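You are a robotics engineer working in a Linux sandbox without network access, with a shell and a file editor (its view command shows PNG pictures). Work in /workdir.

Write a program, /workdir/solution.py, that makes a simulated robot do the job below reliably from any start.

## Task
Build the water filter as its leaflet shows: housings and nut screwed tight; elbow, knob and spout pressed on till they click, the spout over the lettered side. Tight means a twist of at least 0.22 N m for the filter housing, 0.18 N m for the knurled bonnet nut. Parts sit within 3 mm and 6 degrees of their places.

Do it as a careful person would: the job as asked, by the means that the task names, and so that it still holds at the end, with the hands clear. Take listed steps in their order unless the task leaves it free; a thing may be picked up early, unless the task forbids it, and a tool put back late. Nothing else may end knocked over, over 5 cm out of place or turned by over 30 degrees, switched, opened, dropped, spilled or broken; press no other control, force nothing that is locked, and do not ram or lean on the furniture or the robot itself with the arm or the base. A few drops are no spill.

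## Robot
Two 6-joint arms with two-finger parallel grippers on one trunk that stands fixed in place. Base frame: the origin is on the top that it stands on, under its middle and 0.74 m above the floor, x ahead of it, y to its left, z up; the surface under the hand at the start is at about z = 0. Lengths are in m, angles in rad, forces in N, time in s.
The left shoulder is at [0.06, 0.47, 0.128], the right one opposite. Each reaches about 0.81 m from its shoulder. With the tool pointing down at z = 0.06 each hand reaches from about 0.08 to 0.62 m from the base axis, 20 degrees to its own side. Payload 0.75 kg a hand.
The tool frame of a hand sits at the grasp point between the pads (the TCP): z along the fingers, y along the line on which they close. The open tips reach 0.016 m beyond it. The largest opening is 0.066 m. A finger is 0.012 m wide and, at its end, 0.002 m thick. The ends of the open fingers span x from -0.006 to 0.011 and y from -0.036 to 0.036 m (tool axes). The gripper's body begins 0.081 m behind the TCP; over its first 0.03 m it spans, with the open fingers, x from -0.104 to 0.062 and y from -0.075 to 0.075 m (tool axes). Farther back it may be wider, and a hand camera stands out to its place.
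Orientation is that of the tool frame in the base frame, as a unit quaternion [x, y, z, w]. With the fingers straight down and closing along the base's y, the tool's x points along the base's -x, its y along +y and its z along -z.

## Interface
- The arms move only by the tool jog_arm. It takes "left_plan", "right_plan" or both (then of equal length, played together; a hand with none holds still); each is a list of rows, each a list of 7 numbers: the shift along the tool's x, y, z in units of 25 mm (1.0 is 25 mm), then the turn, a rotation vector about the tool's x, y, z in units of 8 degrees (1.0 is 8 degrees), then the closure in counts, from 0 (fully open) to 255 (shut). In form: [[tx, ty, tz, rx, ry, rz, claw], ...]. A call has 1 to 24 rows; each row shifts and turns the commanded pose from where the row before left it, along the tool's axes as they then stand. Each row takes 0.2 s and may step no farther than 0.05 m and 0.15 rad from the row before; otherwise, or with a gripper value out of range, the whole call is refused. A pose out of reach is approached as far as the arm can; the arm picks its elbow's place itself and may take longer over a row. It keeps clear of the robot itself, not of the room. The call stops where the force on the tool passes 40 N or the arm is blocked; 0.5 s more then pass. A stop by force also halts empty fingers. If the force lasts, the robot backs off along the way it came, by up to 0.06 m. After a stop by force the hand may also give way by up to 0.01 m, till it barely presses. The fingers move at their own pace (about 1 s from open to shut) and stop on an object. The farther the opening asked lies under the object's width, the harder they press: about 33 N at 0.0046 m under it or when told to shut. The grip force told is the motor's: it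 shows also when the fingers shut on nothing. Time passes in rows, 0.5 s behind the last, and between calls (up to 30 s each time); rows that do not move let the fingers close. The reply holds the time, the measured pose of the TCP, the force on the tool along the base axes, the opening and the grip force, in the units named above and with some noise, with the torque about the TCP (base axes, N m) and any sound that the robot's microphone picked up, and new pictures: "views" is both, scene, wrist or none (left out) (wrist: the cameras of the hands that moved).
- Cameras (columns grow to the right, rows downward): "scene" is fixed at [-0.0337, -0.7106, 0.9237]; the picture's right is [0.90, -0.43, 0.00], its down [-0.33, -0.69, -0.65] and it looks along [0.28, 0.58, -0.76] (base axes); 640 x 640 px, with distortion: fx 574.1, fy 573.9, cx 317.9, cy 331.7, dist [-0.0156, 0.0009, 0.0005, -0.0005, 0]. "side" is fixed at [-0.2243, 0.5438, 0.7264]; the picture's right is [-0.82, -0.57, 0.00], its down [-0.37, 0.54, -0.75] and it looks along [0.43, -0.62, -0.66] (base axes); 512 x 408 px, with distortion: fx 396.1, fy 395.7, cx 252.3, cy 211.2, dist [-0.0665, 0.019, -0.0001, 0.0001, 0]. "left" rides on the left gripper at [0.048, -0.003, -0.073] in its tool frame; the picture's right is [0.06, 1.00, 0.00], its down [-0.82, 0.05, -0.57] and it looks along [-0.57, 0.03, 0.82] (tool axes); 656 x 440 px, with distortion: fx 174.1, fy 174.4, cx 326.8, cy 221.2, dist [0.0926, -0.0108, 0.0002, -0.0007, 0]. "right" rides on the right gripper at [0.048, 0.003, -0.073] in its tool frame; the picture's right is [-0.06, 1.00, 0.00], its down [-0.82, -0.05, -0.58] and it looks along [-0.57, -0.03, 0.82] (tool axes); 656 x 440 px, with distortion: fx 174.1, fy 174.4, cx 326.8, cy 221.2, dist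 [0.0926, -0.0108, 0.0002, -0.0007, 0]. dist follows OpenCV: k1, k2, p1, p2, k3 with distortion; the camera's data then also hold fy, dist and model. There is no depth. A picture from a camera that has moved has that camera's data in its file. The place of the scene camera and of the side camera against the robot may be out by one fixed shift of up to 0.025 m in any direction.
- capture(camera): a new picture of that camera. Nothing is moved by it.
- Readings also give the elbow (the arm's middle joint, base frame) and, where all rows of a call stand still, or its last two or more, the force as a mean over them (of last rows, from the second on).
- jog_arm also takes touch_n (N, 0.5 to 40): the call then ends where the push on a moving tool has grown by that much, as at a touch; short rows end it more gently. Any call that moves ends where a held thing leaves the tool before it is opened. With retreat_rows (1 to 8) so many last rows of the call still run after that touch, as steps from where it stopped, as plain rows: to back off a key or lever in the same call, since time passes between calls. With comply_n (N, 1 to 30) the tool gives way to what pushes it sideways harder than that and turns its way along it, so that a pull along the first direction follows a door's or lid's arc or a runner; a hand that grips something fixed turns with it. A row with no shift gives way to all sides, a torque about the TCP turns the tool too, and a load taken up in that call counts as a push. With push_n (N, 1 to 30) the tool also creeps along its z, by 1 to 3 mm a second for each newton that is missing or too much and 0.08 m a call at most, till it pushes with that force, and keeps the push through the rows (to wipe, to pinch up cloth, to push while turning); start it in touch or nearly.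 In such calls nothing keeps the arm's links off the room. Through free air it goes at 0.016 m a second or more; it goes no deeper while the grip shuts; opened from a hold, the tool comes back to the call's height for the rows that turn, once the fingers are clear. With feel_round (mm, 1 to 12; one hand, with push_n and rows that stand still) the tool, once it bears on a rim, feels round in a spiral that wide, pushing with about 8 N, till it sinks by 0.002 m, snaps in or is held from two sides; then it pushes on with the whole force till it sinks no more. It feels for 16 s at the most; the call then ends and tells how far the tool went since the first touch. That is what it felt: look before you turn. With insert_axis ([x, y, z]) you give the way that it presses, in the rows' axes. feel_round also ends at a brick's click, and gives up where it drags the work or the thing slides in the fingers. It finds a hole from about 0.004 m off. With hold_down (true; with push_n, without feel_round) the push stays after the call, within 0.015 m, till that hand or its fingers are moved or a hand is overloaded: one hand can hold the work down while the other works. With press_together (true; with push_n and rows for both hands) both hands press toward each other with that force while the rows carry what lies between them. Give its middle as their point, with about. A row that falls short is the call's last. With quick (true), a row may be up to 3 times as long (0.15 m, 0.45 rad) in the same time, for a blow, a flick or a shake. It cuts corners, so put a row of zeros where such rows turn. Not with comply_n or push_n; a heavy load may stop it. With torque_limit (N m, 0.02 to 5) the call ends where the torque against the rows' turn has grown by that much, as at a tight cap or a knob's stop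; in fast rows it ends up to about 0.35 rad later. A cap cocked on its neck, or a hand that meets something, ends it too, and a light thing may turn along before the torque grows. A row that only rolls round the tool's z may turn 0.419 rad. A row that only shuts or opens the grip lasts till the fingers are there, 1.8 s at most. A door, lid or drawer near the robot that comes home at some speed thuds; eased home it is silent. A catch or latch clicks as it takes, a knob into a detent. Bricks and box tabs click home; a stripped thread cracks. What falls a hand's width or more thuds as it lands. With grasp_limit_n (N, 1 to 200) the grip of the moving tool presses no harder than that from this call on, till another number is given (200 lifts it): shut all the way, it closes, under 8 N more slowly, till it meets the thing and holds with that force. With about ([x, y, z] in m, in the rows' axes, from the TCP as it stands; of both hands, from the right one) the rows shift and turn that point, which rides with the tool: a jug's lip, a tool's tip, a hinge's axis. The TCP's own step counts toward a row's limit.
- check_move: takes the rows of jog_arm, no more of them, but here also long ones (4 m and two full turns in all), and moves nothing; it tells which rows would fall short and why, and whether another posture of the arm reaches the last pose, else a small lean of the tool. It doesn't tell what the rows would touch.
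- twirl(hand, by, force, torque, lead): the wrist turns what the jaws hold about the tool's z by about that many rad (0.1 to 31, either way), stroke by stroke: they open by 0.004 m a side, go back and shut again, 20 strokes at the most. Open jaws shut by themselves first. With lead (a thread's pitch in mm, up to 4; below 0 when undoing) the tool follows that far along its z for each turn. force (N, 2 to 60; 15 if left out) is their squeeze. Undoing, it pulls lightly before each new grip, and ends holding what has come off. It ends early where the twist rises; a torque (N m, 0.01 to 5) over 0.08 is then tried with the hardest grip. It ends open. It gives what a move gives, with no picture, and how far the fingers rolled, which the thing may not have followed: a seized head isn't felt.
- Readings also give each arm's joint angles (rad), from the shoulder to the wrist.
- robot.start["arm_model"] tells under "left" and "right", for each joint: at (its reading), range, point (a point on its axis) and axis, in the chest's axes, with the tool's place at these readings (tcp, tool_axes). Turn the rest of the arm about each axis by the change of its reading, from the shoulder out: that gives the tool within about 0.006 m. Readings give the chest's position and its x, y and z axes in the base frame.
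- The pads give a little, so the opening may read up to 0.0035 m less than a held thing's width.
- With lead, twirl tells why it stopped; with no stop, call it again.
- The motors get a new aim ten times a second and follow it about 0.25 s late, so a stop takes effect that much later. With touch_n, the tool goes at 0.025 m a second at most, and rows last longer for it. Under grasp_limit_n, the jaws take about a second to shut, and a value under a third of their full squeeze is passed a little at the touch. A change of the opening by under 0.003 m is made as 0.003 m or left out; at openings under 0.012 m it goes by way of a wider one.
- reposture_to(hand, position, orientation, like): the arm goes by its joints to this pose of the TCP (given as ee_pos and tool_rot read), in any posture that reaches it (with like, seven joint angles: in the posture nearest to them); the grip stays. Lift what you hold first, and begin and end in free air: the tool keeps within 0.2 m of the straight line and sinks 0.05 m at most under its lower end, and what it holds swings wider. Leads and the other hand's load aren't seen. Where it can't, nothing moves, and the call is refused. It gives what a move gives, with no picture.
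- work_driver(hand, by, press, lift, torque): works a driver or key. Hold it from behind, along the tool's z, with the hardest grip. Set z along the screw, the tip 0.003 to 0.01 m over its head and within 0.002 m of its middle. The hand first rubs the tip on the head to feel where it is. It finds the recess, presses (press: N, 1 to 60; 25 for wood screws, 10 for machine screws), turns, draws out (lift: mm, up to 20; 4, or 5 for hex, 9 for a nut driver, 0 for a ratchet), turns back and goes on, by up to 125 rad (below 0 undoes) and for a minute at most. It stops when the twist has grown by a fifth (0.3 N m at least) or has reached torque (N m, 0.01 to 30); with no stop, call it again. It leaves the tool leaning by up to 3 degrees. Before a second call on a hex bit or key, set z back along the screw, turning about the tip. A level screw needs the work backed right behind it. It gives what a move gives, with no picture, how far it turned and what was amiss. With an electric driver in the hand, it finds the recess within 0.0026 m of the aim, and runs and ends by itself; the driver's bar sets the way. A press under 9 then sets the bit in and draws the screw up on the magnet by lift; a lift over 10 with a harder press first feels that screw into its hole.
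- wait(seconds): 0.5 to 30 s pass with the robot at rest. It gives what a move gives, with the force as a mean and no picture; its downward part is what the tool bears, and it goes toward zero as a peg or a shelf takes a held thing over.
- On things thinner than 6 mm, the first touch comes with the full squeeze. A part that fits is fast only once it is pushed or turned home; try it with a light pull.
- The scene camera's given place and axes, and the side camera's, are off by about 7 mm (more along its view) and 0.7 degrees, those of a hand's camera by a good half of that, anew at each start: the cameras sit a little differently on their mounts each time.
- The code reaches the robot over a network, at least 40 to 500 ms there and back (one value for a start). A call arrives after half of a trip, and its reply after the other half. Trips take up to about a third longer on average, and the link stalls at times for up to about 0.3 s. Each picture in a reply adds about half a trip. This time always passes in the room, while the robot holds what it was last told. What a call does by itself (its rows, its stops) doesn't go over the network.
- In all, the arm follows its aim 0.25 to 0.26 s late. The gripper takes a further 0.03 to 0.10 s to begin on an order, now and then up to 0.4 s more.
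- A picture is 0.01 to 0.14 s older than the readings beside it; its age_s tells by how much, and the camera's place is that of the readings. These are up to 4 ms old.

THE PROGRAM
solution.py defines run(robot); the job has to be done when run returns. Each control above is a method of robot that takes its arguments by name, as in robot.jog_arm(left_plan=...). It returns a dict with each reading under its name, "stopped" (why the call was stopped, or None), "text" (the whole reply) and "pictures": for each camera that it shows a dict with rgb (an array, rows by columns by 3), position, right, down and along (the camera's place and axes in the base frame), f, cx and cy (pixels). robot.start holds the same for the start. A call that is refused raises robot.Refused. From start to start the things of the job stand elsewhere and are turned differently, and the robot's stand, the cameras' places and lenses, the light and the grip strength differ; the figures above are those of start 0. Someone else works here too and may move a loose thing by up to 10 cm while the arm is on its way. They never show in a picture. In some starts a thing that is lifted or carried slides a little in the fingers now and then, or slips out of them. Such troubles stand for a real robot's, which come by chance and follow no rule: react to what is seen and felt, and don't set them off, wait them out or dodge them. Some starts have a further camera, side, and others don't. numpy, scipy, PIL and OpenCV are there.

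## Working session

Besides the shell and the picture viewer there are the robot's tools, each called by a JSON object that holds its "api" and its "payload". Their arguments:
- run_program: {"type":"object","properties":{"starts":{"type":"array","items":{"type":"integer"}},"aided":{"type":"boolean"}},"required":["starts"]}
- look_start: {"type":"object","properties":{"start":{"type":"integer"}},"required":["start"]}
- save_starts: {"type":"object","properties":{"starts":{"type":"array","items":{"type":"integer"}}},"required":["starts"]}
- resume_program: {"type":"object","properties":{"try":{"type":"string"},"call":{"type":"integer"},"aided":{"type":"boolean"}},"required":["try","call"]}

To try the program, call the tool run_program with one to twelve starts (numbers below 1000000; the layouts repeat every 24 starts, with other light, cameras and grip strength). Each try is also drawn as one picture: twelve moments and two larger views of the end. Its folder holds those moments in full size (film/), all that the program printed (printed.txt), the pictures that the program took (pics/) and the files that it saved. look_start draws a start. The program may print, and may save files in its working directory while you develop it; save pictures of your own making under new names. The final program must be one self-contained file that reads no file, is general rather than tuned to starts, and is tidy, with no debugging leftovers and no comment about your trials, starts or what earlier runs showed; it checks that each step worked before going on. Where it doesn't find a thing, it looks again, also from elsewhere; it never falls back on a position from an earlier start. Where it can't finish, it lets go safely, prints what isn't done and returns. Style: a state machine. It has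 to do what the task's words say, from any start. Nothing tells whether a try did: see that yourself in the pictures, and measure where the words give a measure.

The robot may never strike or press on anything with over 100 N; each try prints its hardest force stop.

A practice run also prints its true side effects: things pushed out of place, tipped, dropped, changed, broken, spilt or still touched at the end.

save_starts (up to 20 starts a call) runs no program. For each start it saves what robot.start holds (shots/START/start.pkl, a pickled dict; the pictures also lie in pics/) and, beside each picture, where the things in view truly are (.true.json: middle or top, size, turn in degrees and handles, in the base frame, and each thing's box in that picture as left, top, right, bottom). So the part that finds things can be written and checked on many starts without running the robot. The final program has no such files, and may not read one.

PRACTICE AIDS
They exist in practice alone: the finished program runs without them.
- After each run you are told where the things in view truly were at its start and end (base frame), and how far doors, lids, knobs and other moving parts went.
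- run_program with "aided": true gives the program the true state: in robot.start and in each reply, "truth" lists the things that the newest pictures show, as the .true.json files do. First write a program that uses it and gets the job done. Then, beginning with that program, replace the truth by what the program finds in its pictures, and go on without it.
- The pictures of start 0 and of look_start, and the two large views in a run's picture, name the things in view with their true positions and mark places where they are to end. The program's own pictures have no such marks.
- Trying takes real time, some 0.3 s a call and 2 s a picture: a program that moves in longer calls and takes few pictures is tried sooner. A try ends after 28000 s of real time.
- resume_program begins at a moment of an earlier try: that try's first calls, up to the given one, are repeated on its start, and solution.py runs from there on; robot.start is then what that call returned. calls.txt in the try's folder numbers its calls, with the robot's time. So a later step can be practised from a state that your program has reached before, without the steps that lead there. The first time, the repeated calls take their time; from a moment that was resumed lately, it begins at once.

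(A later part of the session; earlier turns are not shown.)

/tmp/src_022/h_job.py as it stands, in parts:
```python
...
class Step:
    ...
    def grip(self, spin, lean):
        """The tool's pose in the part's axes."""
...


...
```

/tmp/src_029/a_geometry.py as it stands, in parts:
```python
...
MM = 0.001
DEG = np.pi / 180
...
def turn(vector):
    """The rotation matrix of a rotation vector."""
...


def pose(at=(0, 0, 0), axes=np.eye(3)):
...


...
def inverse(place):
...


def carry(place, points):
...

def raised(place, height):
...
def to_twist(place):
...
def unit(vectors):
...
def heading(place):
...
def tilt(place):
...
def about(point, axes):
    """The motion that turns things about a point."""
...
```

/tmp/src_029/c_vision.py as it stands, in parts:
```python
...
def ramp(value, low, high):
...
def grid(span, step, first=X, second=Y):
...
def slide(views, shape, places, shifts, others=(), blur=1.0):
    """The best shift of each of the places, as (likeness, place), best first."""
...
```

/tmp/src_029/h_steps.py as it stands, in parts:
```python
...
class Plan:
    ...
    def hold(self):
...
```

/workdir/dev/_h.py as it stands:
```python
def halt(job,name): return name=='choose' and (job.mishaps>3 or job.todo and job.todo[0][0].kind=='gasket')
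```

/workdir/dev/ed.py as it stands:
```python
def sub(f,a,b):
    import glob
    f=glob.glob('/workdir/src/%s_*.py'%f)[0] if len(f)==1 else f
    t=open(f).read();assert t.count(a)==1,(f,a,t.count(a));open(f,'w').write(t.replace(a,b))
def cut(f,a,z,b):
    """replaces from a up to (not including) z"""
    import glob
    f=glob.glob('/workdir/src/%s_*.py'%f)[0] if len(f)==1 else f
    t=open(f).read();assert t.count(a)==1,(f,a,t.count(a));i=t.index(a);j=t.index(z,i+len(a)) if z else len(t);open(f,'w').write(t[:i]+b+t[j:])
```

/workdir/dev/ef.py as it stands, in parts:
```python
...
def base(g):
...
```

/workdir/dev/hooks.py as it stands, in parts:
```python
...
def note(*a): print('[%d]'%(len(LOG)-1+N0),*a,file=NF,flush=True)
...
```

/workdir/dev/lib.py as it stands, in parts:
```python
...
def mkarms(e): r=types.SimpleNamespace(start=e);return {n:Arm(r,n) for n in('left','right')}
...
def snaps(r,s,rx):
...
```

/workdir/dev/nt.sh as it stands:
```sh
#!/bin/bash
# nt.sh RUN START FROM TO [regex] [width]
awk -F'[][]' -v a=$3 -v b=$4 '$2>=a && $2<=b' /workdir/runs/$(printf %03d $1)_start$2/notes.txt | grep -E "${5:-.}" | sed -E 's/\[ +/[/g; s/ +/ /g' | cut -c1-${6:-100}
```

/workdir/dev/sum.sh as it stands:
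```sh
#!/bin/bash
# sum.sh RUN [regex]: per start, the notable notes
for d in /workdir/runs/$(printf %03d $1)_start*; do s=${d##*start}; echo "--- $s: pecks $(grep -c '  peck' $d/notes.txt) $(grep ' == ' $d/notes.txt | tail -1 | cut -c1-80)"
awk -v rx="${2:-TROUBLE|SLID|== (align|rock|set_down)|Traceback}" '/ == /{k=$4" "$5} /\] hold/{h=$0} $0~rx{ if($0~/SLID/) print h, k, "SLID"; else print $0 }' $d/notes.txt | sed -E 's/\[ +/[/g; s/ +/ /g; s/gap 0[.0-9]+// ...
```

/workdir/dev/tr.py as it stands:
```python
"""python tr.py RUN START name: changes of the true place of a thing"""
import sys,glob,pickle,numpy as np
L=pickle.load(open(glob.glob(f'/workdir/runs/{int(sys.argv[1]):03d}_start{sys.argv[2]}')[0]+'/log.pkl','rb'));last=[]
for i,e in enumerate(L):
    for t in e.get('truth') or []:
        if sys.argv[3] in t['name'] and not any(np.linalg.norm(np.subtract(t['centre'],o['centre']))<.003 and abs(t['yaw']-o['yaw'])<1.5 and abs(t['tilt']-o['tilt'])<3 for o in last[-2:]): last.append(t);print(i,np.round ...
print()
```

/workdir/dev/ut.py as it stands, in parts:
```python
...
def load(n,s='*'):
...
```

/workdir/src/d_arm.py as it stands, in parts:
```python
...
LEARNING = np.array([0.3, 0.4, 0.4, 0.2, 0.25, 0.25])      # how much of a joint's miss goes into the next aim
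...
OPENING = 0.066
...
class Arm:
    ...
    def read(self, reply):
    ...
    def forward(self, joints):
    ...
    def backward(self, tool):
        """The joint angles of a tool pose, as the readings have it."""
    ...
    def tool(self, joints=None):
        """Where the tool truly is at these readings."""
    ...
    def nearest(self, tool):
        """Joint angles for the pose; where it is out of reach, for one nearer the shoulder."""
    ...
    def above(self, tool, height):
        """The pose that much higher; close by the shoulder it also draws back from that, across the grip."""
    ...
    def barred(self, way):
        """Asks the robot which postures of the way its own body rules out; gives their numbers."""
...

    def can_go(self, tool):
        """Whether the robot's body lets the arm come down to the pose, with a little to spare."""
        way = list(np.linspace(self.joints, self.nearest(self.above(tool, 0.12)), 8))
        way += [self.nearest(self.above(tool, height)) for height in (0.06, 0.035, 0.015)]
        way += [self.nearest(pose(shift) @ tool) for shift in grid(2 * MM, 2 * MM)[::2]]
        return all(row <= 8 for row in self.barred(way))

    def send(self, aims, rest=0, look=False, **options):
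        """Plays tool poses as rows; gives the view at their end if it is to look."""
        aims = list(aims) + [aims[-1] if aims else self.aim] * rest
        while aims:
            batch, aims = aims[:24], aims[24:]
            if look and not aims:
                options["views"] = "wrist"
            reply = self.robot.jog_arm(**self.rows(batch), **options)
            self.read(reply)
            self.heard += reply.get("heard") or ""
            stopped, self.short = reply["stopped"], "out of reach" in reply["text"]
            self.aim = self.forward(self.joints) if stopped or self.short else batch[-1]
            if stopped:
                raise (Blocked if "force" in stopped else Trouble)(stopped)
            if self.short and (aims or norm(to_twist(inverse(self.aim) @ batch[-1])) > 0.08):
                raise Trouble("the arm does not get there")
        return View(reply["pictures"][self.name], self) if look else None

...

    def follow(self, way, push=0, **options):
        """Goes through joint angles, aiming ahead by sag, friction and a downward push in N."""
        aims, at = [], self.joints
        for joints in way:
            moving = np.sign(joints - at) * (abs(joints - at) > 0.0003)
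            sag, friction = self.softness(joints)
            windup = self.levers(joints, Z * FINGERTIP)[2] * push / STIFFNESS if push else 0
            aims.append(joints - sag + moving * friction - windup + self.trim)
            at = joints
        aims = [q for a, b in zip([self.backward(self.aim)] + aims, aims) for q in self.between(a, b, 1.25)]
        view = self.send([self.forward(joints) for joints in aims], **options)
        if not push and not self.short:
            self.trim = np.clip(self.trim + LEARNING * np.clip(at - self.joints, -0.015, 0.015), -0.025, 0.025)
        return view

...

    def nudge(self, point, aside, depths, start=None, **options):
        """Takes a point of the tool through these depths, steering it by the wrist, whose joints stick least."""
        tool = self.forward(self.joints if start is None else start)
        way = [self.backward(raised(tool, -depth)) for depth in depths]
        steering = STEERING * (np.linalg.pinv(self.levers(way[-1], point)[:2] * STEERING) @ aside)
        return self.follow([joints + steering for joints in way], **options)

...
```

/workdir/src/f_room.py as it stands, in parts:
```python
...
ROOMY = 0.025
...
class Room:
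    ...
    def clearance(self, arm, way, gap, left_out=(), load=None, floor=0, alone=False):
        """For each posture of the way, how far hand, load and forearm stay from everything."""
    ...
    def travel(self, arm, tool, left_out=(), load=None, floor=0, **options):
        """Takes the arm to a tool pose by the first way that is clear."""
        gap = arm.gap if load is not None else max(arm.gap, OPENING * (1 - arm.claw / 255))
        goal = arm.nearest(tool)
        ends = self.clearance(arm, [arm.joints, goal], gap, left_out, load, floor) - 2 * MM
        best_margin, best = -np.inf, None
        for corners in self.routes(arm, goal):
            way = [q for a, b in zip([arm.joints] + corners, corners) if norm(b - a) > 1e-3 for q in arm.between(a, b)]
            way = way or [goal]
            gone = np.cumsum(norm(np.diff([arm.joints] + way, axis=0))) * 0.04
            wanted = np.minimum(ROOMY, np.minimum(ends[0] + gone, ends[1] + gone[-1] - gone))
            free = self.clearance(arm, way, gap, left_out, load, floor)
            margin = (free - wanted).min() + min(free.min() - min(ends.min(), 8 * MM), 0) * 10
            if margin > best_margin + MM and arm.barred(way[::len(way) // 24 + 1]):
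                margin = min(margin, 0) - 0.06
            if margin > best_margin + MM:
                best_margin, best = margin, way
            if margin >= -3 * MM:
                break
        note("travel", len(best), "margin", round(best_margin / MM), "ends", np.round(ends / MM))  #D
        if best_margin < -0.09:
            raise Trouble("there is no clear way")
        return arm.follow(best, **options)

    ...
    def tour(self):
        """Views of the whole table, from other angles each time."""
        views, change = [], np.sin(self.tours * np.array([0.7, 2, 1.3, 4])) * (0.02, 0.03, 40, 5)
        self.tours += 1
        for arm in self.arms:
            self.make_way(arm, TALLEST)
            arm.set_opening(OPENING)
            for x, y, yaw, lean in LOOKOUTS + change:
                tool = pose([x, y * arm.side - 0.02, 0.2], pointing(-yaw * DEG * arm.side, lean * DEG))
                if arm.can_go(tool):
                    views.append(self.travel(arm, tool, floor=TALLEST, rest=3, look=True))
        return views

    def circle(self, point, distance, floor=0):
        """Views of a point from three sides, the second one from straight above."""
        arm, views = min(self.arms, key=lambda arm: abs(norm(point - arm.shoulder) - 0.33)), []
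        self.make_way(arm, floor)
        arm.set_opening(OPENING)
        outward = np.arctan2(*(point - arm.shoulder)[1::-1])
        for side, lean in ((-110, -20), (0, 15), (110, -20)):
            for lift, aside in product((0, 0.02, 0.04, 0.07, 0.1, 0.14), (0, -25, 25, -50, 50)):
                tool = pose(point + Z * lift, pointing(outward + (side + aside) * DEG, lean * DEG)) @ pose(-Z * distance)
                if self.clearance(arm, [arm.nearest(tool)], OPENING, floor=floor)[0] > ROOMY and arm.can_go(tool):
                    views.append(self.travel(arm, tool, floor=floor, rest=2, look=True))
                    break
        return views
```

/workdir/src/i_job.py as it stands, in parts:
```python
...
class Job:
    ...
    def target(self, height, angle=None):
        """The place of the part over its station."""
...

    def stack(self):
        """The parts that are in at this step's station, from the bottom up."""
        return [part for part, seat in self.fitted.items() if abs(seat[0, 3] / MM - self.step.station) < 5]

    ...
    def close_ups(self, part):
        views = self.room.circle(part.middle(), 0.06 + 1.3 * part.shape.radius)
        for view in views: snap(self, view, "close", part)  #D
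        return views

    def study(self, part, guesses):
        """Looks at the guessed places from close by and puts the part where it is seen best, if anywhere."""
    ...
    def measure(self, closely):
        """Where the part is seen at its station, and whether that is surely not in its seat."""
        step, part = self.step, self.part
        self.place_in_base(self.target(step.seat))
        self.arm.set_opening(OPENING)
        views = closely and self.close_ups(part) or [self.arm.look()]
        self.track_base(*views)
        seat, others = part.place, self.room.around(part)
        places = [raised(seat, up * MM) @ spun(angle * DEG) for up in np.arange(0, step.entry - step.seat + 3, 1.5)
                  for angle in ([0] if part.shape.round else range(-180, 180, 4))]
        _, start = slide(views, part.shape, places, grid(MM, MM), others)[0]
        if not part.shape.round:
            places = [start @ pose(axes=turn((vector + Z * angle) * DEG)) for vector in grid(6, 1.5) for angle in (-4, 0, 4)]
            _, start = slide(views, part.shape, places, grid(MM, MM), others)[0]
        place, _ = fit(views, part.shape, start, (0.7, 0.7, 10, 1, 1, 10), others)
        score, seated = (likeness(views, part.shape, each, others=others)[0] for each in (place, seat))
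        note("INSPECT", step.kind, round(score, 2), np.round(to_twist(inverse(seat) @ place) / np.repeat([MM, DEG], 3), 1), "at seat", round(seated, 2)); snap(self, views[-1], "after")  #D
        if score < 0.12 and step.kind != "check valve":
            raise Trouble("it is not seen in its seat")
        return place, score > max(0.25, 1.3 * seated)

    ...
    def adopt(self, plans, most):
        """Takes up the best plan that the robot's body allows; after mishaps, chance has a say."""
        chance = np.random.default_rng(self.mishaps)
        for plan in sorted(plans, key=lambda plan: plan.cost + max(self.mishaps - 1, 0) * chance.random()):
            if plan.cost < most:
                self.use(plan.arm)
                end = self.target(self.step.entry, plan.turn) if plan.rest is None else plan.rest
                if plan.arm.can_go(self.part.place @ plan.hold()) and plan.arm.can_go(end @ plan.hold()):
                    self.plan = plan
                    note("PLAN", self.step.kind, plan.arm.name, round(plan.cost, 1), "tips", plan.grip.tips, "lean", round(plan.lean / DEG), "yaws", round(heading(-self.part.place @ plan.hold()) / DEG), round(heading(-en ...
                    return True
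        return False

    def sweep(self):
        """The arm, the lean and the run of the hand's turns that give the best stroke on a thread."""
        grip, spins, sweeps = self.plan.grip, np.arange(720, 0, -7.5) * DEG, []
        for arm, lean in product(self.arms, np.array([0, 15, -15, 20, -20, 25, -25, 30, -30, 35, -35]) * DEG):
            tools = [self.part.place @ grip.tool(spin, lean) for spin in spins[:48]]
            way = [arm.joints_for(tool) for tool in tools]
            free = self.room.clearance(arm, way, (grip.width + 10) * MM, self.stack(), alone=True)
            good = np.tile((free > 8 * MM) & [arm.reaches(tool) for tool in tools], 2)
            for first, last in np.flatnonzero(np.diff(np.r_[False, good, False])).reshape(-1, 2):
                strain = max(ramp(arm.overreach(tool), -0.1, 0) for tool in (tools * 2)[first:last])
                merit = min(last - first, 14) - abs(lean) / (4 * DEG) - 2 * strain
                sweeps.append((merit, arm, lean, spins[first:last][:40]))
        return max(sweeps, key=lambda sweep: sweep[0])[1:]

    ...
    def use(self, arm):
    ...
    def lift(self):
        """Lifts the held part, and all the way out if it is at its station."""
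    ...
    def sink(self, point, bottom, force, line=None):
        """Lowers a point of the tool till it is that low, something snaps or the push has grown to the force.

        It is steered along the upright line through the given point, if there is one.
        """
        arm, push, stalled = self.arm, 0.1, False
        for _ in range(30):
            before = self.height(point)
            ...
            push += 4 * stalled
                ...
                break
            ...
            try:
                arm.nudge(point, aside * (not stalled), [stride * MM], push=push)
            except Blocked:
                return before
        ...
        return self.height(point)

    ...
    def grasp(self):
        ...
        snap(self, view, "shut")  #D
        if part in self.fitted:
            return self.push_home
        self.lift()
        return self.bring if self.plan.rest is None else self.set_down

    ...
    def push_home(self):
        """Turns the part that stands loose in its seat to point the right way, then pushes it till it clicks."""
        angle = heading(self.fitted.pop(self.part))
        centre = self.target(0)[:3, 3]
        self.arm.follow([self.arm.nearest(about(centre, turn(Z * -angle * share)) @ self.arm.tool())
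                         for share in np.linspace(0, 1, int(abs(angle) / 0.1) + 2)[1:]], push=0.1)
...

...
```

```bash
cd /workdir/dev && python - <<'E'
from ed import *
cut('d','''    def can_go(self, tool):''','''    def send(self''','''    def leeway(self, tool):
        """How far the hand could go on from the pose toward the arm's foot; 0 if it cannot come down to it."""
        inward = unit(self.shoulder * [1, 1, 0] - carry(tool, Z * -0.06))
        way = list(np.linspace(self.joints, self.nearest(self.above(tool, 0.12)), 8))
        way += [self.nearest(self.above(tool, height)) for height in (0.06, 0.035, 0.015)]
        probes = [self.nearest(pose(inward * shift * MM) @ tool) for shift in range(2, 17, 2)]
        passed = min([row - len(way) - 1 for row in self.barred(way + probes) if row > 8] + [len(probes)])
        return max(passed, 0) * 2 * MM

''')
sub('d','''    def follow(self, way, push=0, **options):
        """Goes through joint angles, aiming ahead by sag, friction and a downward push in N."""
''','''    def follow(self, way, push=0, in_the_open=False, **options):
        """Goes through joint angles, aiming ahead by sag, friction and a downward push in N."""
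''')
cut('d','''        if not push and not self.short:''','''        return view

    def move''','''        miss = at - self.joints
        if in_the_open and abs(self.trim + miss).max() > 0.025:    # the robot's own aim has drifted from the one kept here
            self.aim, self.trim = self.forward(aims[-1] - self.trim - miss), np.zeros(6)
        elif not push and not self.short:
            self.trim = np.clip(self.trim + LEARNING * np.clip(miss, -0.015, 0.015), -0.025, 0.025)
''')
sub('f','''return arm.follow(best, **options)''','''return arm.follow(best, in_the_open=True, **options)''')
sub('f','''                if arm.can_go(tool):''','''                if arm.leeway(tool) > 5 * MM:''')
sub('f','''                if self.clearance(arm, [arm.nearest(tool)], OPENING, floor=floor)[0] > ROOMY and arm.can_go(tool):
''','''                free = self.clearance(arm, [arm.nearest(tool)], OPENING, floor=floor)[0]
                if free > ROOMY and arm.leeway(tool) > 5 * MM:
''')
cut('i','''        chance = np.random.default_rng(self.mishaps)''','''    def sweep(self):''','''        chance, best = np.random.default_rng(self.mishaps), None
        plans = [replace(plan, cost=plan.cost + max(self.mishaps - 1, 0) * chance.random()) for plan in plans]
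        for plan in sorted(plans, key=lambda plan: plan.cost):
            if plan.cost < most:
                self.use(plan.arm)
                end = self.target(self.step.entry, plan.turn) if plan.rest is None else plan.rest
                leeway = min(plan.arm.leeway(place @ plan.hold()) for place in (self.part.place, end))
                cost = plan.cost + 15 * ramp(leeway, 14 * MM, 2 * MM) ** 2
                if leeway and cost < most:
                    most, best = cost, plan
                    note("PLAN", self.step.kind, plan.arm.name, round(cost, 1), "leeway", leeway / MM, "tips", plan.grip.tips, "lean", round(plan.lean / DEG), "yaws", round(heading(-self.part.place @ plan.hold()) / DEG), round(heading(-end @ plan.hold()) / DEG), "rest", plan.rest is not None and (np.round(end[:3, 3] / MM), round(tilt(end) / DEG)))  #D
        if best:
            self.plan = best
            self.use(best.arm)
        return best

''')
sub('i','''        _, start = slide(views, part.shape, places, grid(MM, MM), others)[0]
        if not part.shape.round:
            places = [start @ pose(axes=turn((vector + Z * angle) * DEG)) for vector in grid(6, 1.5) for angle in (-4, 0, 4)]
            _, start = slide(views, part.shape, places, grid(MM, MM), others)[0]
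''','''        if not part.shape.round:    # it may lean while it is loose
            _, start = slide(views, part.shape, places, grid(0, MM), others, 2.0)[0]
            places = [start @ pose(axes=turn((tip + Z * angle) * DEG)) for tip in grid(6, 1.5) for angle in (-4, 0, 4)]
        _, start = slide(views, part.shape, places, grid(0.7 * MM, 0.7 * MM), others)[0]
''')
E
cd ..; python build.py dev dev/_resume.py dev/_h.py
```

```text
2145 lines
```

{"api": "resume_program", "payload": {"try": "029_start49", "call": 836, "aided": true}}

```text
start 49: the program ran to its end; ended at 1491 s after 110 calls; force stops 0; side effects: none; picture: runs/035_start49/film.png
truly, at the start (base frame, m): filter base middle [0.191, -0.062, 0.028], turned -106.0 degrees; green check valve middle [0.067, 0.09, 0.006], turned -59.0 degrees; red gasket middle [0.161, 0.307, 0.014], turned -90.0 degrees; pleated sediment cartridge middle [0.194, 0.138, 0.043], turned -72.0 degrees; cartridge stopper middle [0.279, -0.402, 0.024], turned -84.0 degrees; red gasket middle [0.161, 0.215, 0.014], turned -90.0 degrees; carbon cartridge middle [0.267, 0.283, 0.043], turned -129.0 degrees; cartridge stopper middle [0.281, -0.452, 0.024], turned -84.0 degrees; brass valve core middle [0.066, -0.356, 0.023], turned -72.0 degrees; spout collar middle [0.147, -0.288, 0.008], turned -127.0 degrees; inlet elbow middle [0.277, -0.335, 0.029], turned -95.0 degrees; filter housing middle [0.351, 0.129, 0.065], turned -122.0 degrees; filter housing middle [0.361, 0.291, 0.065], turned -73.0 degrees; knurled bonnet nut middle [0.347, -0.237, 0.007], turned -84.0 degrees; blue tap knob middle [0.352, -0.409, 0.012], turned -101.0 degrees; gooseneck spout middle [0.254, -0.479,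 0.072], turned -101.0 degrees
truly, at the end (base frame, m): filter base middle [0.19, -0.064, 0.028], turned -106.0 degrees; red gasket middle [0.211, 0.009, 0.032], turned -49.0 degrees; pleated sediment cartridge middle [0.211, 0.009, 0.087], turned -14.0 degrees; cartridge stopper middle [0.187, -0.072, 0.131], turned -103.0 degrees; red gasket middle [0.188, -0.073, 0.032], turned -6.0 degrees; carbon cartridge middle [0.187, -0.072, 0.087], turned -131.0 degrees; cartridge stopper middle [0.211, 0.009, 0.131], turned 108.0 degrees; spout collar middle [0.154, -0.189, 0.038], turned 95.0 degrees; inlet elbow middle [0.23, 0.072, 0.061], turned -108.0 degrees; filter housing middle [0.187, -0.072, 0.1], turned -160.0 degrees; filter housing middle [0.211, 0.009, 0.1], turned -80.0 degrees; knurled bonnet nut middle [0.169, -0.135, 0.05], turned -49.0 degrees; blue tap knob middle [0.169, -0.135, 0.078], turned -30.0 degrees; gooseneck spout middle [0.133, -0.182, 0.096], turned -109.0 degrees; fittings rack middle [0.279, -0.416, 0.011], turned -87.0 degrees; water filter leaflet middle [0.496, -0.408, 0.133], turned -93.0 degrees
The filter is built.
```

```bash
cd /workdir && dev/nt.sh 35 49 836 1060 '== [^f]|PLAN|sink|end |TRUE (shut|near|free|after)|INSPECT|TROUBLE|peck|pinch|STUDY' 100 | head -70
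```

```text
[836] == choose_grip spout t 1272.1 real 5 cpu 0 MB 102
[842] PLAN spout right 19.9 leeway 4.0 tips 39.5 lean -68 yaws 102 87 rest False
[844] PLAN spout right 9.9 leeway 16.0 tips 39.5 lean 52 yaws -56 -62 rest False
[844] == approach spout t None real 12 cpu 4 MB 102
[862] == grasp spout t 1298.3 real 34 cpu 5 MB 155
[863] pinch [1.5 -0.5 12. ] gap 0.0104
[863] TRUE shut [359.6 142.6 23. ] [-0.014, 0.06] yaw -72.0 tilt 96 | mine [360.6 144.8 22.5] 99 | b
[864] == bring spout t 1301.0 real 38 cpu 5 MB 155
[871] TRUE near [127.8 -17.5 121. ] [0.054, 0.189] yaw -6.0 tilt 6 | mine [128.1 -19.7 119.6] 0 | ba
[871] == insert spout t 1310.8 real 49 cpu 6 MB 185
[874] sink [-1.1 0.7 47.3] 0.1 [-0.8 -1.2 -0.3] [-0.02 -0.05 0.05]
[875] sink [-2.1 1.2 44.3] 0.1 [2.8 -0.7 5.4] [-0.05 0.16 0.3 ]
[876] sink [-1.7 2.2 42.6] 0.1 [1.8 -0.9 4.3] [0.13 0.18 0.13]
[877] sink [-1.7 2. 42.5] 0.1 [0.7 -1.3 4.4] [0.11 0.18 0.14]
[878] sink [-2.5 2.3 37.9] 0.1 [1.2 -3.2 6.7] [-0.15 0.22 0.37]
[879] sink [-3.2 1.8 36.9] 0.1 [1.6 -3.9 8.6] [-0.11 0.26 0.35]
[879] end 36.7 [1.6 -3.9 8.6] [-0.11 0.26 0.35]
[879] == release spout t 1318.4 real 66 cpu 6 MB 196
[882] TRUE free [118.4 -21.2 97. ] [0.032, 0.163] yaw -30.0 tilt 2 | mine [130. -20.8 100.7] 0 | bas
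[882] == sight spout t 1324.3 real 81 cpu 7 MB 202
[892] INSPECT spout 0.47 [0.4 0.5 2.1 2.9 0. -30.1] at seat 0.25
[892] TRUE after [118.4 -21.2 97. ] [0.032, 0.163] yaw -30.0 tilt 2 | mine [130. -20.8 95.9] 0 | bas
[892] == choose_grip spout t 1339.6 real 116 cpu 30 MB 232
[894] PLAN spout right -0.3 leeway 16.0 tips 39.5 lean -20 yaws 141 171 rest False
[894] == approach spout t None real 130 cpu 30 MB 232
[901] == grasp spout t 1372.0 real 138 cpu 31 MB 237
[902] pinch [3. 0.7 13.1] gap 0.0099
[902] TRUE shut [118.1 -20.2 97. ] [0.032, 0.162] yaw -29.0 tilt 1 | mine [117.6 -19.8 96.4] 3 | bas
[902] == push_home spout t 1373.6 real 142 cpu 31 MB 237
[903] == release spout t 1375.5 real 149 cpu 31 MB 237
[906] TRUE free [129.7 -24.2 97. ] [0.032, 0.163] yaw -1.0 tilt 2 | mine [130. -20.8 97.8] 0 | base 
[906] == sight spout t 1381.3 real 155 cpu 31 MB 239
[916] INSPECT spout 0.46 [0.3 0.1 0.9 1.5 -0.2 0.1] at seat 0.44
[916] TRUE after [129.7 -24.2 97. ] [0.032, 0.163] yaw -1.0 tilt 2 | mine [130. -20.8 95.9] 0 | base
[916] == choose_grip spout t 1400.3 real 196 cpu 56 MB 252
[918] PLAN spout right -0.3 leeway 16.0 tips 39.5 lean -20 yaws 155 155 rest False
[918] == approach spout t None real 212 cpu 57 MB 252
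[925] == grasp spout t 1434.2 real 220 cpu 57 MB 254
[926] pinch [1.1 0.8 13.8] gap 0.0101
[926] TRUE shut [128.7 -24.5 96. ] [0.03, 0.162] yaw -2.0 tilt 3 | mine [128.2 -22.1 96.3] 1 | base 
[926] == push_home spout t 1435.6 real 224 cpu 57 MB 254
[927] sink [-1.1 0. 33.3] 0.1 [4.3 7.7 1.6] [-0.29 0.14 0.19]
[928] sink [-1.5 0. 32.8] 0.1 [0.8 -3.2 16.9] [-0.59 0.29 0.15]
[929] sink [-1.6 0. 32.6] 4.1 [3. 0.9 16.4] [-0.49 0.28 0.16]
[930] sink [-1.5 -0.1 32.6] 8.1 [-0.6 -5.4 16.5] [-0.23 0.18 0.08]
[931] sink [-1.2 1.1 32. ] 12.1 [2.7 0.9 22.5] [-0.46 0.38 0.14]
[931] == release spout t 1439.8 real 241 cpu 57 MB 254
[934] TRUE free [129.1 -22.3 96. ] [0.032, 0.161] yaw -3.0 tilt 0 | mine [130. -20.8 95.9] 0 | base 
[934] == inspect spout t 1445.6 real 248 cpu 58 MB 260
[944] INSPECT spout 0.46 [0.3 0.1 -0.7 -0. 0.2 -2.5] at seat 0.44
[944] TRUE after [129.1 -22.3 96. ] [0.032, 0.161] yaw -3.0 tilt 0 | mine [130. -20.8 95.9] 0 | base
[944] == choose spout t 1464.5 real 286 cpu 81 MB 271
```

```bash
cd /workdir/dev && export OMP_NUM_THREADS=1 OPENBLAS_NUM_THREADS=1 && python - <<'E'
from lib import *
np.set_printoptions(suppress=True,linewidth=200,precision=1)
L=load('35','49');A=mkarms(L[0]);a=A['right']
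c=pickle.load(open('/workdir/runs/035_start49/snaps.pkl','rb'))['check'][926]
a.errors=c['arms'][1]['errors'][1];held=c['job']['held'][1];B=c['places'][2]
print('fitted',[to_twist(v[1])[3:]/DEG for k,v in c['job']['fitted'][1]][-1])
for i in range(926,933):
    a.read(L[i-836]);print(i,to_twist(inverse(B)@a.tool()@held)[3:]/DEG)
E
cd ..; dev/nt.sh 35 49 916 926 'TRUE|moved' 120;  for r in 023 024 025 029; do grep -h -A1 -E "INSPECT (spout|elbow)" runs/${r}_*/notes.txt | grep TRUE | sed -E 's/.*yaw ([-0-9.]+) .*/\1/' | tr '\n' ' '; done
```

```text
fitted [ 1.5 -0.2  0.1]
926 [ 1.2  0.4 -2.2]
927 [ 1.2  0.5 -2.6]
928 [ 1.   0.8 -3. ]
929 [ 0.8  0.9 -3.1]
930 [ 0.7  0.8 -3.3]
931 [ 0.7  0.8 -3.6]
932 [ 0.7  0.6 -3.6]
[916] base moved [-0.1 0.1 0.1 -0.2 -0.4 -1. ] [0.712]
[916] TRUE after [129.7 -24.2 97. ] [0.032, 0.163] yaw -1.0 tilt 2 | mine [130. -20.8 95.9] 0 | base [0.19, -0.064] -106
[920] part moved [-0.6 -0.7 -0. 3.8 6.6 -36.6] [0.593]
[920] TRUE hover [129.7 -24.2 97. ] [0.032, 0.163] yaw -1.0 tilt 2 | mine [129.1 -23.3 96.1] 2 | base [0.19, -0.064] -10
[925] part moved [-0.3 0.4 -0.1 -9. 3.5 -3.9] [0.59]
[925] TRUE at [129.7 -24.2 97. ] [0.032, 0.163] yaw -1.0 tilt 2 | mine [129. -22.3 96.3] 1 | base [0.19, -0.064] -106.0
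[926] TRUE shut [128.7 -24.5 96. ] [0.03, 0.162] yaw -2.0 tilt 3 | mine [128.2 -22.1 96.3] 1 | base [0.19, -0.064] -106.
-3.0 -2.0 -1.0 0.0 263.0 -1.0 1.0 3.0 0.0 -2.0 13.0 13.0 13.0 13.0 13.0 13.0 13.0 13.0 13.0 1.0 0.0 -2.0 0.0 2.0 0.0 
```

```bash
cd /workdir/dev && python - <<'E'
from ed import *
sub('d','''    def nudge(self, point, aside, depths, start=None, **options):''','''    def nudge(self, point, aside, depths, start=None, spin=0.0, **options):''')
sub('d','''        way = [self.backward(raised(tool, -depth)) for depth in depths]
''','''        tool = about(carry(tool, point), turn(Z * spin)) @ tool
        way = [self.backward(raised(tool, -depth)) for depth in depths]
''')
sub('i','''[stride * MM], push=push)''','''[stride * MM], spin=np.clip(-self.askew(), -DEG, DEG), push=push)''')
sub('i','''    def stack(self):''','''    def askew(self):
        """How far the held part points off its direction, if it has one."""
        if self.held is None or self.part.shape.round or self.plan.rest is not None:
            return 0.0
        return heading(inverse(self.base.place) @ self.arm.tool() @ self.held)

    def stack(self):''')
cut('i','''        angle = heading(self.fitted.pop(self.part))''','''        self.arm.follow([self.arm.nearest(about(''','''        self.held = inverse(self.arm.tool()) @ self.base.place @ self.fitted.pop(self.part)
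        angle, centre = self.askew(), self.target(0)[:3, 3]
''')
sub('i','''        if part in self.fitted:
            return self.push_home
        self.lift()
''','''        if part in self.fitted and self.plan.rest is None:
            return self.push_home
        self.fitted.pop(part, None)
        self.lift()
''')
E
cd ..; cp -r src /tmp/src_036; python build.py dev
```

```text
2149 lines
```

{"api": "run_program", "payload": {"starts": [100,101,102,104,105,106]}}

```text
start 100: the program ran to its end; ended at 1622 s after 968 calls; force stops 0; side effects: none; picture: runs/036_start100/film.png
truly, at the start (base frame, m): filter base middle [0.213, -0.04, 0.028], turned -90.0 degrees; green check valve middle [0.164, 0.149, 0.006], turned -78.0 degrees; red gasket middle [0.218, 0.341, 0.014], turned -85.0 degrees; pleated sediment cartridge middle [0.214, 0.157, 0.043], turned -85.0 degrees; cartridge stopper middle [0.264, -0.316, 0.024], turned -88.0 degrees; red gasket middle [0.226, 0.249, 0.014], turned -85.0 degrees; carbon cartridge middle [0.309, 0.152, 0.043], turned -78.0 degrees; cartridge stopper middle [0.266, -0.366, 0.024], turned -88.0 degrees; brass valve core middle [0.057, -0.271, 0.023], turned -68.0 degrees; spout collar middle [0.131, -0.254, 0.008], turned -120.0 degrees; inlet elbow middle [0.261, -0.249, 0.029], turned -88.0 degrees; filter housing middle [0.348, 0.052, 0.065], turned -69.0 degrees; filter housing middle [0.374, 0.273, 0.065], turned -115.0 degrees; knurled bonnet nut middle [0.358, -0.315, 0.007], turned -95.0 degrees; blue tap knob middle [0.354, -0.415, 0.012], turned -101.0 degrees; gooseneck spout middle [0.242, -0.423, 0.072], turned -91.0 degrees
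truly, at the end (base frame, m): filter base middle [0.213, -0.041, 0.028], turned -90.0 degrees; green check valve middle [0.213, 0.093, 0.036], turned -92.0 degrees; red gasket middle [0.213, 0.035, 0.032], turned 177.0 degrees; pleated sediment cartridge middle [0.213, 0.035, 0.087], turned -24.0 degrees; cartridge stopper middle [0.212, 0.035, 0.131], turned 108.0 degrees; red gasket middle [0.213, -0.05, 0.032], turned -6.0 degrees; carbon cartridge middle [0.213, -0.05, 0.087], turned 103.0 degrees; cartridge stopper middle [0.213, -0.049, 0.131], turned 5.0 degrees; brass valve core middle [0.213, -0.115, 0.053], turned -78.0 degrees; spout collar middle [0.213, -0.172, 0.038], turned 105.0 degrees; inlet elbow middle [0.213, 0.1, 0.061], turned -89.0 degrees; filter housing middle [0.213, 0.035, 0.1], turned -14.0 degrees; filter housing middle [0.213, -0.05, 0.1], turned -135.0 degrees; knurled bonnet nut middle [0.213, -0.115, 0.05], turned -59.0 degrees; blue tap knob middle [0.213, -0.115, 0.078], turned -42.0 degrees; gooseneck spout middle [0.192, -0.171, 0.096], turned -91.0 degrees
spout, grasp: the fingers did not close on it
The filter is built.

start 101: the program ran to its end; ended at 1623 s after 955 calls; force stops 0; side effects: none; picture: runs/036_start101/film.png
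truly, at the start (base frame, m): filter base middle [0.168, -0.033, 0.028], turned -78.0 degrees; green check valve middle [0.169, 0.171, 0.006], turned -89.0 degrees; red gasket middle [0.077, 0.332, 0.014], turned -75.0 degrees; pleated sediment cartridge middle [0.241, 0.218, 0.043], turned -81.0 degrees; cartridge stopper middle [0.262, -0.351, 0.024], turned -87.0 degrees; red gasket middle [0.101, 0.243, 0.014], turned -75.0 degrees; carbon cartridge middle [0.25, 0.3, 0.043], turned -71.0 degrees; cartridge stopper middle [0.265, -0.401, 0.024], turned -87.0 degrees; brass valve core middle [0.056, -0.209, 0.023], turned -118.0 degrees; spout collar middle [0.116, -0.257, 0.008], turned -88.0 degrees; inlet elbow middle [0.258, -0.283, 0.029], turned -87.0 degrees; filter housing middle [0.334, 0.068, 0.065], turned -94.0 degrees; filter housing middle [0.354, 0.154, 0.065], turned -121.0 degrees; knurled bonnet nut middle [0.37, -0.275, 0.007], turned -93.0 degrees; blue tap knob middle [0.346, -0.402, 0.012], turned -105.0 degrees; gooseneck spout middle [0.246, -0.457, 0.072], turned -87.0 degrees
truly, at the end (base frame, m): filter base middle [0.168, -0.034, 0.028], turned -78.0 degrees; green check valve middle [0.14, 0.097, 0.036], turned -20.0 degrees; red gasket middle [0.152, 0.041, 0.033], turned -139.0 degrees; pleated sediment cartridge middle [0.152, 0.04, 0.087], turned -3.0 degrees; cartridge stopper middle [0.17, -0.042, 0.131], turned -107.0 degrees; red gasket middle [0.17, -0.042, 0.033], turned 8.0 degrees; carbon cartridge middle [0.17, -0.042, 0.087], turned -149.0 degrees; cartridge stopper middle [0.152, 0.04, 0.131], turned 30.0 degrees; brass valve core middle [0.184, -0.106, 0.053], turned -148.0 degrees; spout collar middle [0.196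, -0.16, 0.038], turned 149.0 degrees; inlet elbow middle [0.138, 0.104, 0.061], turned -78.0 degrees; filter housing middle [0.152, 0.04, 0.1], turned -26.0 degrees; filter housing middle [0.17, -0.043, 0.1], turned -114.0 degrees; knurled bonnet nut middle [0.184, -0.106, 0.05], turned -47.0 degrees; blue tap knob middle [0.184, -0.106, 0.078], turned -17.0 degrees; gooseneck spout middle [0.175, -0.165, 0.096], turned -79.0 degrees
The filter is built.

start 102: the program ran to its end; ended at 2068 s after 1322 calls; force stops 0; side effects: none; picture: runs/036_start102/film.png
truly, at the start (base frame, m): filter base middle [0.194, -0.031, 0.028], turned -84.0 degrees; green check valve middle [0.138, 0.184, 0.006], turned -69.0 degrees; red gasket middle [0.125, 0.347, 0.014], turned -107.0 degrees; pleated sediment cartridge middle [0.248, 0.187, 0.043], turned -98.0 degrees; cartridge stopper middle [0.259, -0.348, 0.024], turned -78.0 degrees; red gasket middle [0.099, 0.259, 0.014], turned -107.0 degrees; carbon cartridge middle [0.263, 0.297, 0.043], turned -58.0 degrees; cartridge stopper middle [0.264, -0.399, 0.024], turned -76.0 degrees; brass valve core middle [0.063, -0.193, 0.023], turned -80.0 degrees; spout collar middle [0.022, -0.25, 0.008], turned -57.0 degrees; inlet elbow middle [0.255, -0.281, 0.029], turned -87.0 degrees; filter housing middle [0.354, 0.106, 0.065], turned -103.0 degrees; filter housing middle [0.367, 0.241, 0.065], turned -82.0 degrees; knurled bonnet nut middle [0.337, -0.216, 0.007], turned -86.0 degrees; blue tap knob middle [0.348, -0.3, 0.012], turned -70.0 degrees; gooseneck spout middle [0.247, -0.455, 0.072], turned -86.0 degrees
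truly, at the end (base frame, m): filter base middle [0.177, 0.03, 0.028], turned -84.0 degrees; red gasket middle [0.17, 0.106, 0.032], turned 171.0 degrees; pleated sediment cartridge middle [0.17, 0.106, 0.087], turned -33.0 degrees; cartridge stopper middle [0.178, 0.021, 0.131], turned -87.0 degrees; red gasket middle [0.178, 0.021, 0.033], turned -1.0 degrees; carbon cartridge middle [0.178, 0.021, 0.087], turned -68.0 degrees; cartridge stopper middle [0.17, 0.106, 0.131], turned 98.0 degrees; brass valve core middle [0.185, -0.043, 0.053], turned -101.0 degrees; spout collar middle [0.022, -0.25, 0.008], turned -57.0 degrees; inlet elbow middle [0.163, 0.171, 0.061], turned -84.0 degrees; filter housing middle [0.178, 0.021, 0.1], turned -102.0 degrees; filter housing middle [0.17, 0.106, 0.1], turned -67.0 degrees; knurled bonnet nut middle [0.337, -0.216, 0.007], turned -86.0 degrees; blue tap knob middle [0.348, -0.3, 0.012], turned -70.0 degrees; gooseneck spout middle [0.247, -0.455, 0.072], turned -86.0 degrees; fittings rack middle [0.261, -0.364, 0.011], turned -85.0 degrees
valve core, inspect: it is not seen in its seat
valve core, approach: stopped in row 14 (right hand): the held thing left the tool; the co
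valve core, search: it is nowhere to be seen
valve core, search: it is nowhere to be seen
valve core, search: it is nowhere to be seen
valve core, search: it is nowhere to be seen
valve core, search: it is nowhere to be seen
valve core, search: it is nowhere to be seen
valve core, search: it is nowhere to be seen
Not done: valve core, bonnet nut, knob, collar, spout

start 104: the program ran to its end; ended at 1401 s after 902 calls; force stops 0; side effects: none; picture: runs/036_start104/film.png
truly, at the start (base frame, m): filter base middle [0.143, -0.05, 0.028], turned -89.0 degrees; green check valve middle [0.163, 0.191, 0.006], turned -93.0 degrees; red gasket middle [0.088, 0.283, 0.014], turned -97.0 degrees; pleated sediment cartridge middle [0.273, 0.077, 0.043], turned -125.0 degrees; cartridge stopper middle [0.267, -0.328, 0.024], turned -91.0 degrees; red gasket middle [0.076, 0.192, 0.014], turned -97.0 degrees; carbon cartridge middle [0.242, 0.282, 0.043], turned -70.0 degrees; cartridge stopper middle [0.267, -0.378, 0.024], turned -91.0 degrees; brass valve core middle [0.093, -0.324, 0.023], turned -77.0 degrees; spout collar middle [0.155, -0.285, 0.008], turned -110.0 degrees; inlet elbow middle [0.269, -0.261, 0.029], turned -91.0 degrees; filter housing middle [0.358, 0.135, 0.065], turned -74.0 degrees; filter housing middle [0.341, 0.237, 0.065], turned -86.0 degrees; knurled bonnet nut middle [0.371, -0.253, 0.007], turned -105.0 degrees; blue tap knob middle [0.355, -0.415, 0.012], turned -106.0 degrees; gooseneck spout middle [0.24, -0.43, 0.072], turned -94.0 degrees
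truly, at the end (base frame, m): filter base middle [0.143, -0.05, 0.028], turned -90.0 degrees; red gasket middle [0.142, 0.027, 0.033], turned -32.0 degrees; pleated sediment cartridge middle [0.142, 0.026, 0.087], turned -65.0 degrees; cartridge stopper middle [0.143, -0.058, 0.131], turned -122.0 degrees; red gasket middle [0.142, -0.059, 0.032], turned -19.0 degrees; carbon cartridge middle [0.143, -0.059, 0.087], turned -85.0 degrees; cartridge stopper middle [0.143, 0.026, 0.131], turned 46.0 degrees; brass valve core middle [0.143, -0.124, 0.053], turned 116.0 degrees; spout collar middle [0.144, -0.18, 0.038], turned 133.0 degrees; inlet elbow middle [0.141, 0.091, 0.061], turned -88.0 degrees; filter housing middle [0.142, 0.026, 0.1], turned -33.0 degrees; filter housing middle [0.143, -0.059, 0.1], turned -120.0 degrees; knurled bonnet nut middle [0.143, -0.124, 0.05], turned -91.0 degrees; blue tap knob middle [0.143, -0.124, 0.078], turned -15.0 degrees; gooseneck spout middle [0.122, -0.181, 0.096], turned -88.0 degrees; fittings rack middle [0.266, -0.344, 0.011], turned -91.0 degrees
The filter is built.

start 105: the program ran to its end; ended at 1929 s after 1054 calls; force stops 0; side effects: none; picture: runs/036_start105/film.png
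truly, at the start (base frame, m): filter base middle [0.206, -0.041, 0.028], turned -92.0 degrees; green check valve middle [0.061, 0.041, 0.006], turned -80.0 degrees; red gasket middle [0.018, 0.188, 0.014], turned -73.0 degrees; pleated sediment cartridge middle [0.299, 0.188, 0.043], turned -79.0 degrees; cartridge stopper middle [0.239, -0.339, 0.024], turned -94.0 degrees; red gasket middle [0.045, 0.1, 0.014], turned -73.0 degrees; carbon cartridge middle [0.248, 0.286, 0.043], turned -106.0 degrees; cartridge stopper middle [0.241, -0.39, 0.024], turned -102.0 degrees; spout collar middle [0.061, -0.257, 0.008], turned -111.0 degrees; inlet elbow middle [0.239, -0.272, 0.029], turned -91.0 degrees; filter housing middle [0.363, 0.083, 0.065], turned -70.0 degrees; filter housing middle [0.402, 0.191, 0.065], turned -118.0 degrees; knurled bonnet nut middle [0.428, -0.172, 0.007], turned -94.0 degrees; blue tap knob middle [0.348, -0.301, 0.012], turned -117.0 degrees; gooseneck spout middle [0.222, -0.46, 0.072], turned -52.0 degrees; fittings rack middle [0.24, -0.355, 0.011], turned -89.0 degrees
truly, at the end (base frame, m): filter base middle [0.206, -0.041, 0.028], turned -92.0 degrees; green check valve middle [0.211, 0.093, 0.036], turned -138.0 degrees; red gasket middle [0.206, -0.049, 0.032], turned -5.0 degrees; pleated sediment cartridge middle [0.209, 0.035, 0.087], turned -33.0 degrees; cartridge stopper middle [0.205, -0.051, 0.131], turned -141.0 degrees; red gasket middle [0.208, 0.036, 0.033], turned 172.0 degrees; carbon cartridge middle [0.206, -0.05, 0.087], turned -122.0 degrees; cartridge stopper middle [0.209, 0.035, 0.131], turned 19.0 degrees; spout collar middle [0.201, -0.17, 0.038], turned 100.0 degrees; inlet elbow middle [0.211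, 0.1, 0.061], turned -92.0 degrees; filter housing middle [0.208, 0.035, 0.1], turned -16.0 degrees; filter housing middle [0.205, -0.05, 0.1], turned -124.0 degrees; knurled bonnet nut middle [0.203, -0.115, 0.05], turned -36.0 degrees; blue tap knob middle [0.203, -0.115, 0.078], turned -73.0 degrees; gooseneck spout middle [0.18, -0.171, 0.096], turned -90.0 degrees; fittings rack middle [0.239, -0.356, 0.011], turned -89.0 degrees
stopper, insert: it does not go in
bonnet nut, approach: it is not where it was
The filter is built.

start 106: the program ran to its end; ended at 1551 s after 936 calls; force stops 2, the hardest at 40 N; side effects: none; picture: runs/036_start106/film.png
truly, at the start (base frame, m): filter base middle [0.215, -0.039, 0.028], turned -79.0 degrees; green check valve middle [0.24, 0.185, 0.006], turned -55.0 degrees; red gasket middle [0.039, 0.278, 0.014], turned -72.0 degrees; pleated sediment cartridge middle [0.334, 0.074, 0.043], turned -96.0 degrees; cartridge stopper middle [0.242, -0.331, 0.024], turned -81.0 degrees; red gasket middle [0.068, 0.19, 0.014], turned -72.0 degrees; carbon cartridge middle [0.298, 0.22, 0.043], turned -93.0 degrees; cartridge stopper middle [0.25, -0.381, 0.024], turned -81.0 degrees; brass valve core middle [0.133, -0.376, 0.023], turned -87.0 degrees; spout collar middle [0.091, -0.14, 0.008], turned -83.0 degrees; inlet elbow middle [0.23, -0.265, 0.029], turned -81.0 degrees; filter housing middle [0.375, 0.198, 0.065], turned -77.0 degrees; filter housing middle [0.305, 0.301, 0.065], turned -84.0 degrees; knurled bonnet nut middle [0.342, -0.27, 0.007], turned -99.0 degrees; blue tap knob middle [0.347, -0.342, 0.012], turned -87.0 degrees; gooseneck spout middle [0.232, -0.431, 0.071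], turned -95.0 degrees
truly, at the end (base frame, m): filter base middle [0.214, -0.038, 0.028], turned -79.0 degrees; green check valve middle [0.188, 0.093, 0.036], turned -69.0 degrees; red gasket middle [0.215, -0.047, 0.032], turned 8.0 degrees; pleated sediment cartridge middle [0.199, 0.036, 0.087], turned -25.0 degrees; cartridge stopper middle [0.216, -0.047, 0.131], turned -100.0 degrees; red gasket middle [0.2, 0.037, 0.032], turned -171.0 degrees; carbon cartridge middle [0.216, -0.047, 0.087], turned -148.0 degrees; cartridge stopper middle [0.2, 0.036, 0.131], turned 110.0 degrees; brass valve core middle [0.228, -0.111, 0.053], turned 139.0 degrees; spout collar middle [0.239, -0.166, 0.038], turned 138.0 degrees; inlet elbow middle [0.187, 0.101, 0.061], turned -78.0 degrees; filter housing middle [0.216, -0.047, 0.1], turned 107.0 degrees; filter housing middle [0.199, 0.037, 0.1], turned -48.0 degrees; knurled bonnet nut middle [0.228, -0.111, 0.05], turned -83.0 degrees; blue tap knob middle [0.228, -0.111, 0.078], turned -31.0 degrees; gooseneck spout middle [0.218, -0.17, 0.096], turned -77.0 degrees
The filter is built.
```

```bash
cd /workdir; dev/sum.sh 36 'TROUBLE|== (set_down)|Traceback|SAID.*(force|reach)' 6; grep -n "valve core" runs/036_start102/notes.txt | grep "==" | head -14 | cut -c1-60
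```

```text
--- 100: pecks 15 [966] == finish spout t 1597.8 real 2954 cpu 558 MB 387
[886] TROUBLE the fingers did not close on it
--- 101: pecks 24 [953] == finish spout t 1588.8 real 2870 cpu 341 MB 371
--- 102: pecks 8 [1319] == finish valve core t 2061.6 real 3085 cpu 564 MB 470
[681] TROUBLE it is not seen in its seat
[725] TROUBLE stopped in row 14 (right hand): the held thing left the tool; the commanded pose is no
[858] TROUBLE it is nowhere to be seen
[942] TROUBLE it is nowhere to be seen
[1017] TROUBLE it is nowhere to be seen
[1079] TROUBLE it is nowhere to be seen
--- 104: pecks 3 [900] == finish spout t 1372.0 real 2536 cpu 360 MB 381
--- 105: pecks 36 [1052] == finish spout t 1902.2 real 3209 cpu 400 MB 399
[400] TROUBLE it does not go in
[724] TROUBLE it is not where it was
--- 106: pecks 11 [934] == finish spout t 1517.7 real 2809 cpu 380 MB 385
[277] SAID stops so far: 1, the hardest at 40 N | stopped in row 1 (right hand): the force on the to
[395] SAID stops so far: 2, the hardest at 40 N | stopped in row 1 (left hand): the force on the too
694:[628] == choose_grip valve core t 926.3 real 1718 cpu 24
697:[632] == approach valve core t None real 1728 cpu 243 MB
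704:[638] == grasp valve core t 942.2 real 1736 cpu 243 MB 3
707:[640] == bring valve core t 945.2 real 1740 cpu 243 MB 3
713:[645] == insert valve core t 950.6 real 1748 cpu 245 MB 
734:[660] == release valve core t 965.8 real 1793 cpu 245 MB
736:[663] == fasten valve core t 970.0 real 1801 cpu 245 MB 
737:[663] == press valve core t 970.0 real 1801 cpu 245 MB 3
757:[680] == inspect valve core t 986.6 real 1837 cpu 247 MB
761:[681] == recover valve core t 988.1 real 1840 cpu 247 MB
762:[687] == choose valve core t 993.7 real 1844 cpu 247 MB 
763:[687] == search valve core t 993.7 real 1844 cpu 247 MB 
784:[719] == choose valve core t 1056.0 real 1951 cpu 298 MB
785:[719] == choose_grip valve core t 1056.0 real 1951 cpu 2
```

```bash
cd /workdir && dev/nt.sh 36 102 640 760 '==|TRUE|TROUBLE|base moved|INSPECT|STUDY|PRESS|pressed|SAID|lead|PLAN|end ' 150 | head -50; cd dev; export OMP_NUM_THREADS=1 OPENBLAS_NUM_THREADS=1; python tr.py 36 102 "filter base" 2>&1 | tail -5;  python sn.py 36 102 'valve core (free|after|studied)' 1 400 3
```

```text
[640] == bring valve core t 945.2 real 1740 cpu 243 MB 334
[643] base moved [-1.5 0.1 -0.3 2.7 -1. -0.6] [0.592]
[645] base moved [-0.1 0.1 -0.2 2.4 -0.8 -0.2] [0.548]
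[645] == insert valve core t 950.6 real 1748 cpu 245 MB 343
[660] end 41.2 [0.7 2.2 10. ] [-0.22 0.09 0.01]
[660] == release valve core t 965.8 real 1793 cpu 245 MB 344
[663] base moved [0.2 -0.3 0.7 -2. 0.4 2. ] [0.548]
[663] == fasten valve core t 970.0 real 1801 cpu 245 MB 347
[663] == press valve core t 970.0 real 1801 cpu 245 MB 347
[663] PRESS right 2.2 -10
[665] base moved [-0. 0.4 -0.2 2.6 -0.9 -5.5] [0.574]
[679] pressed 30.9 [2.9 5.2 35.5]
[680] == inspect valve core t 986.6 real 1837 cpu 247 MB 347
[681] base moved [0.2 -0.3 -0.4 2.8 -0.7 1.4] [0.577]
[681] INSPECT valve core 0.1 [0.9 -0.6 6.9 0.6 -0.5 -0.2] at seat 0.05
[681] TROUBLE it is not seen in its seat
[681] == recover valve core t 988.1 real 1840 cpu 247 MB 347
[687] == choose valve core t 993.7 real 1844 cpu 247 MB 347
[687] == search valve core t 993.7 real 1844 cpu 247 MB 347
[696] lead 0.14 [112. 258. 7.] 101
[719] STUDY valve core 0.35 (array([198., -110., 34.]), 168)
[719] == choose valve core t 1056.0 real 1951 cpu 298 MB 349
[719] == choose_grip valve core t 1056.0 real 1951 cpu 298 MB 349
[721] PLAN valve core right 20.7 leeway 16.0 tips 1.5 lean 98 yaws 14 -90 rest (array([360., -100., 6.]), 60)
[721] == approach valve core t None real 2002 cpu 327 MB 349
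[725] SAID stopped in row 14 (right hand): the held thing left the tool; the commanded pose is now the measured one
[725] TROUBLE stopped in row 14 (right hand): the held thing left the tool; the commanded pose is now the measured one
[725] == recover valve core t 1092.2 real 2017 cpu 329 MB 349
[731] == choose valve core t 1097.0 real 2029 cpu 329 MB 350
[731] == search valve core t 1097.0 real 2029 cpu 329 MB 350
[743] lead 0.12 [226. -302. 29.] 101
[743] lead 0.12 [277. -407. 29.] 101
[743] lead 0.12 [228. -318. 29.] 101
```

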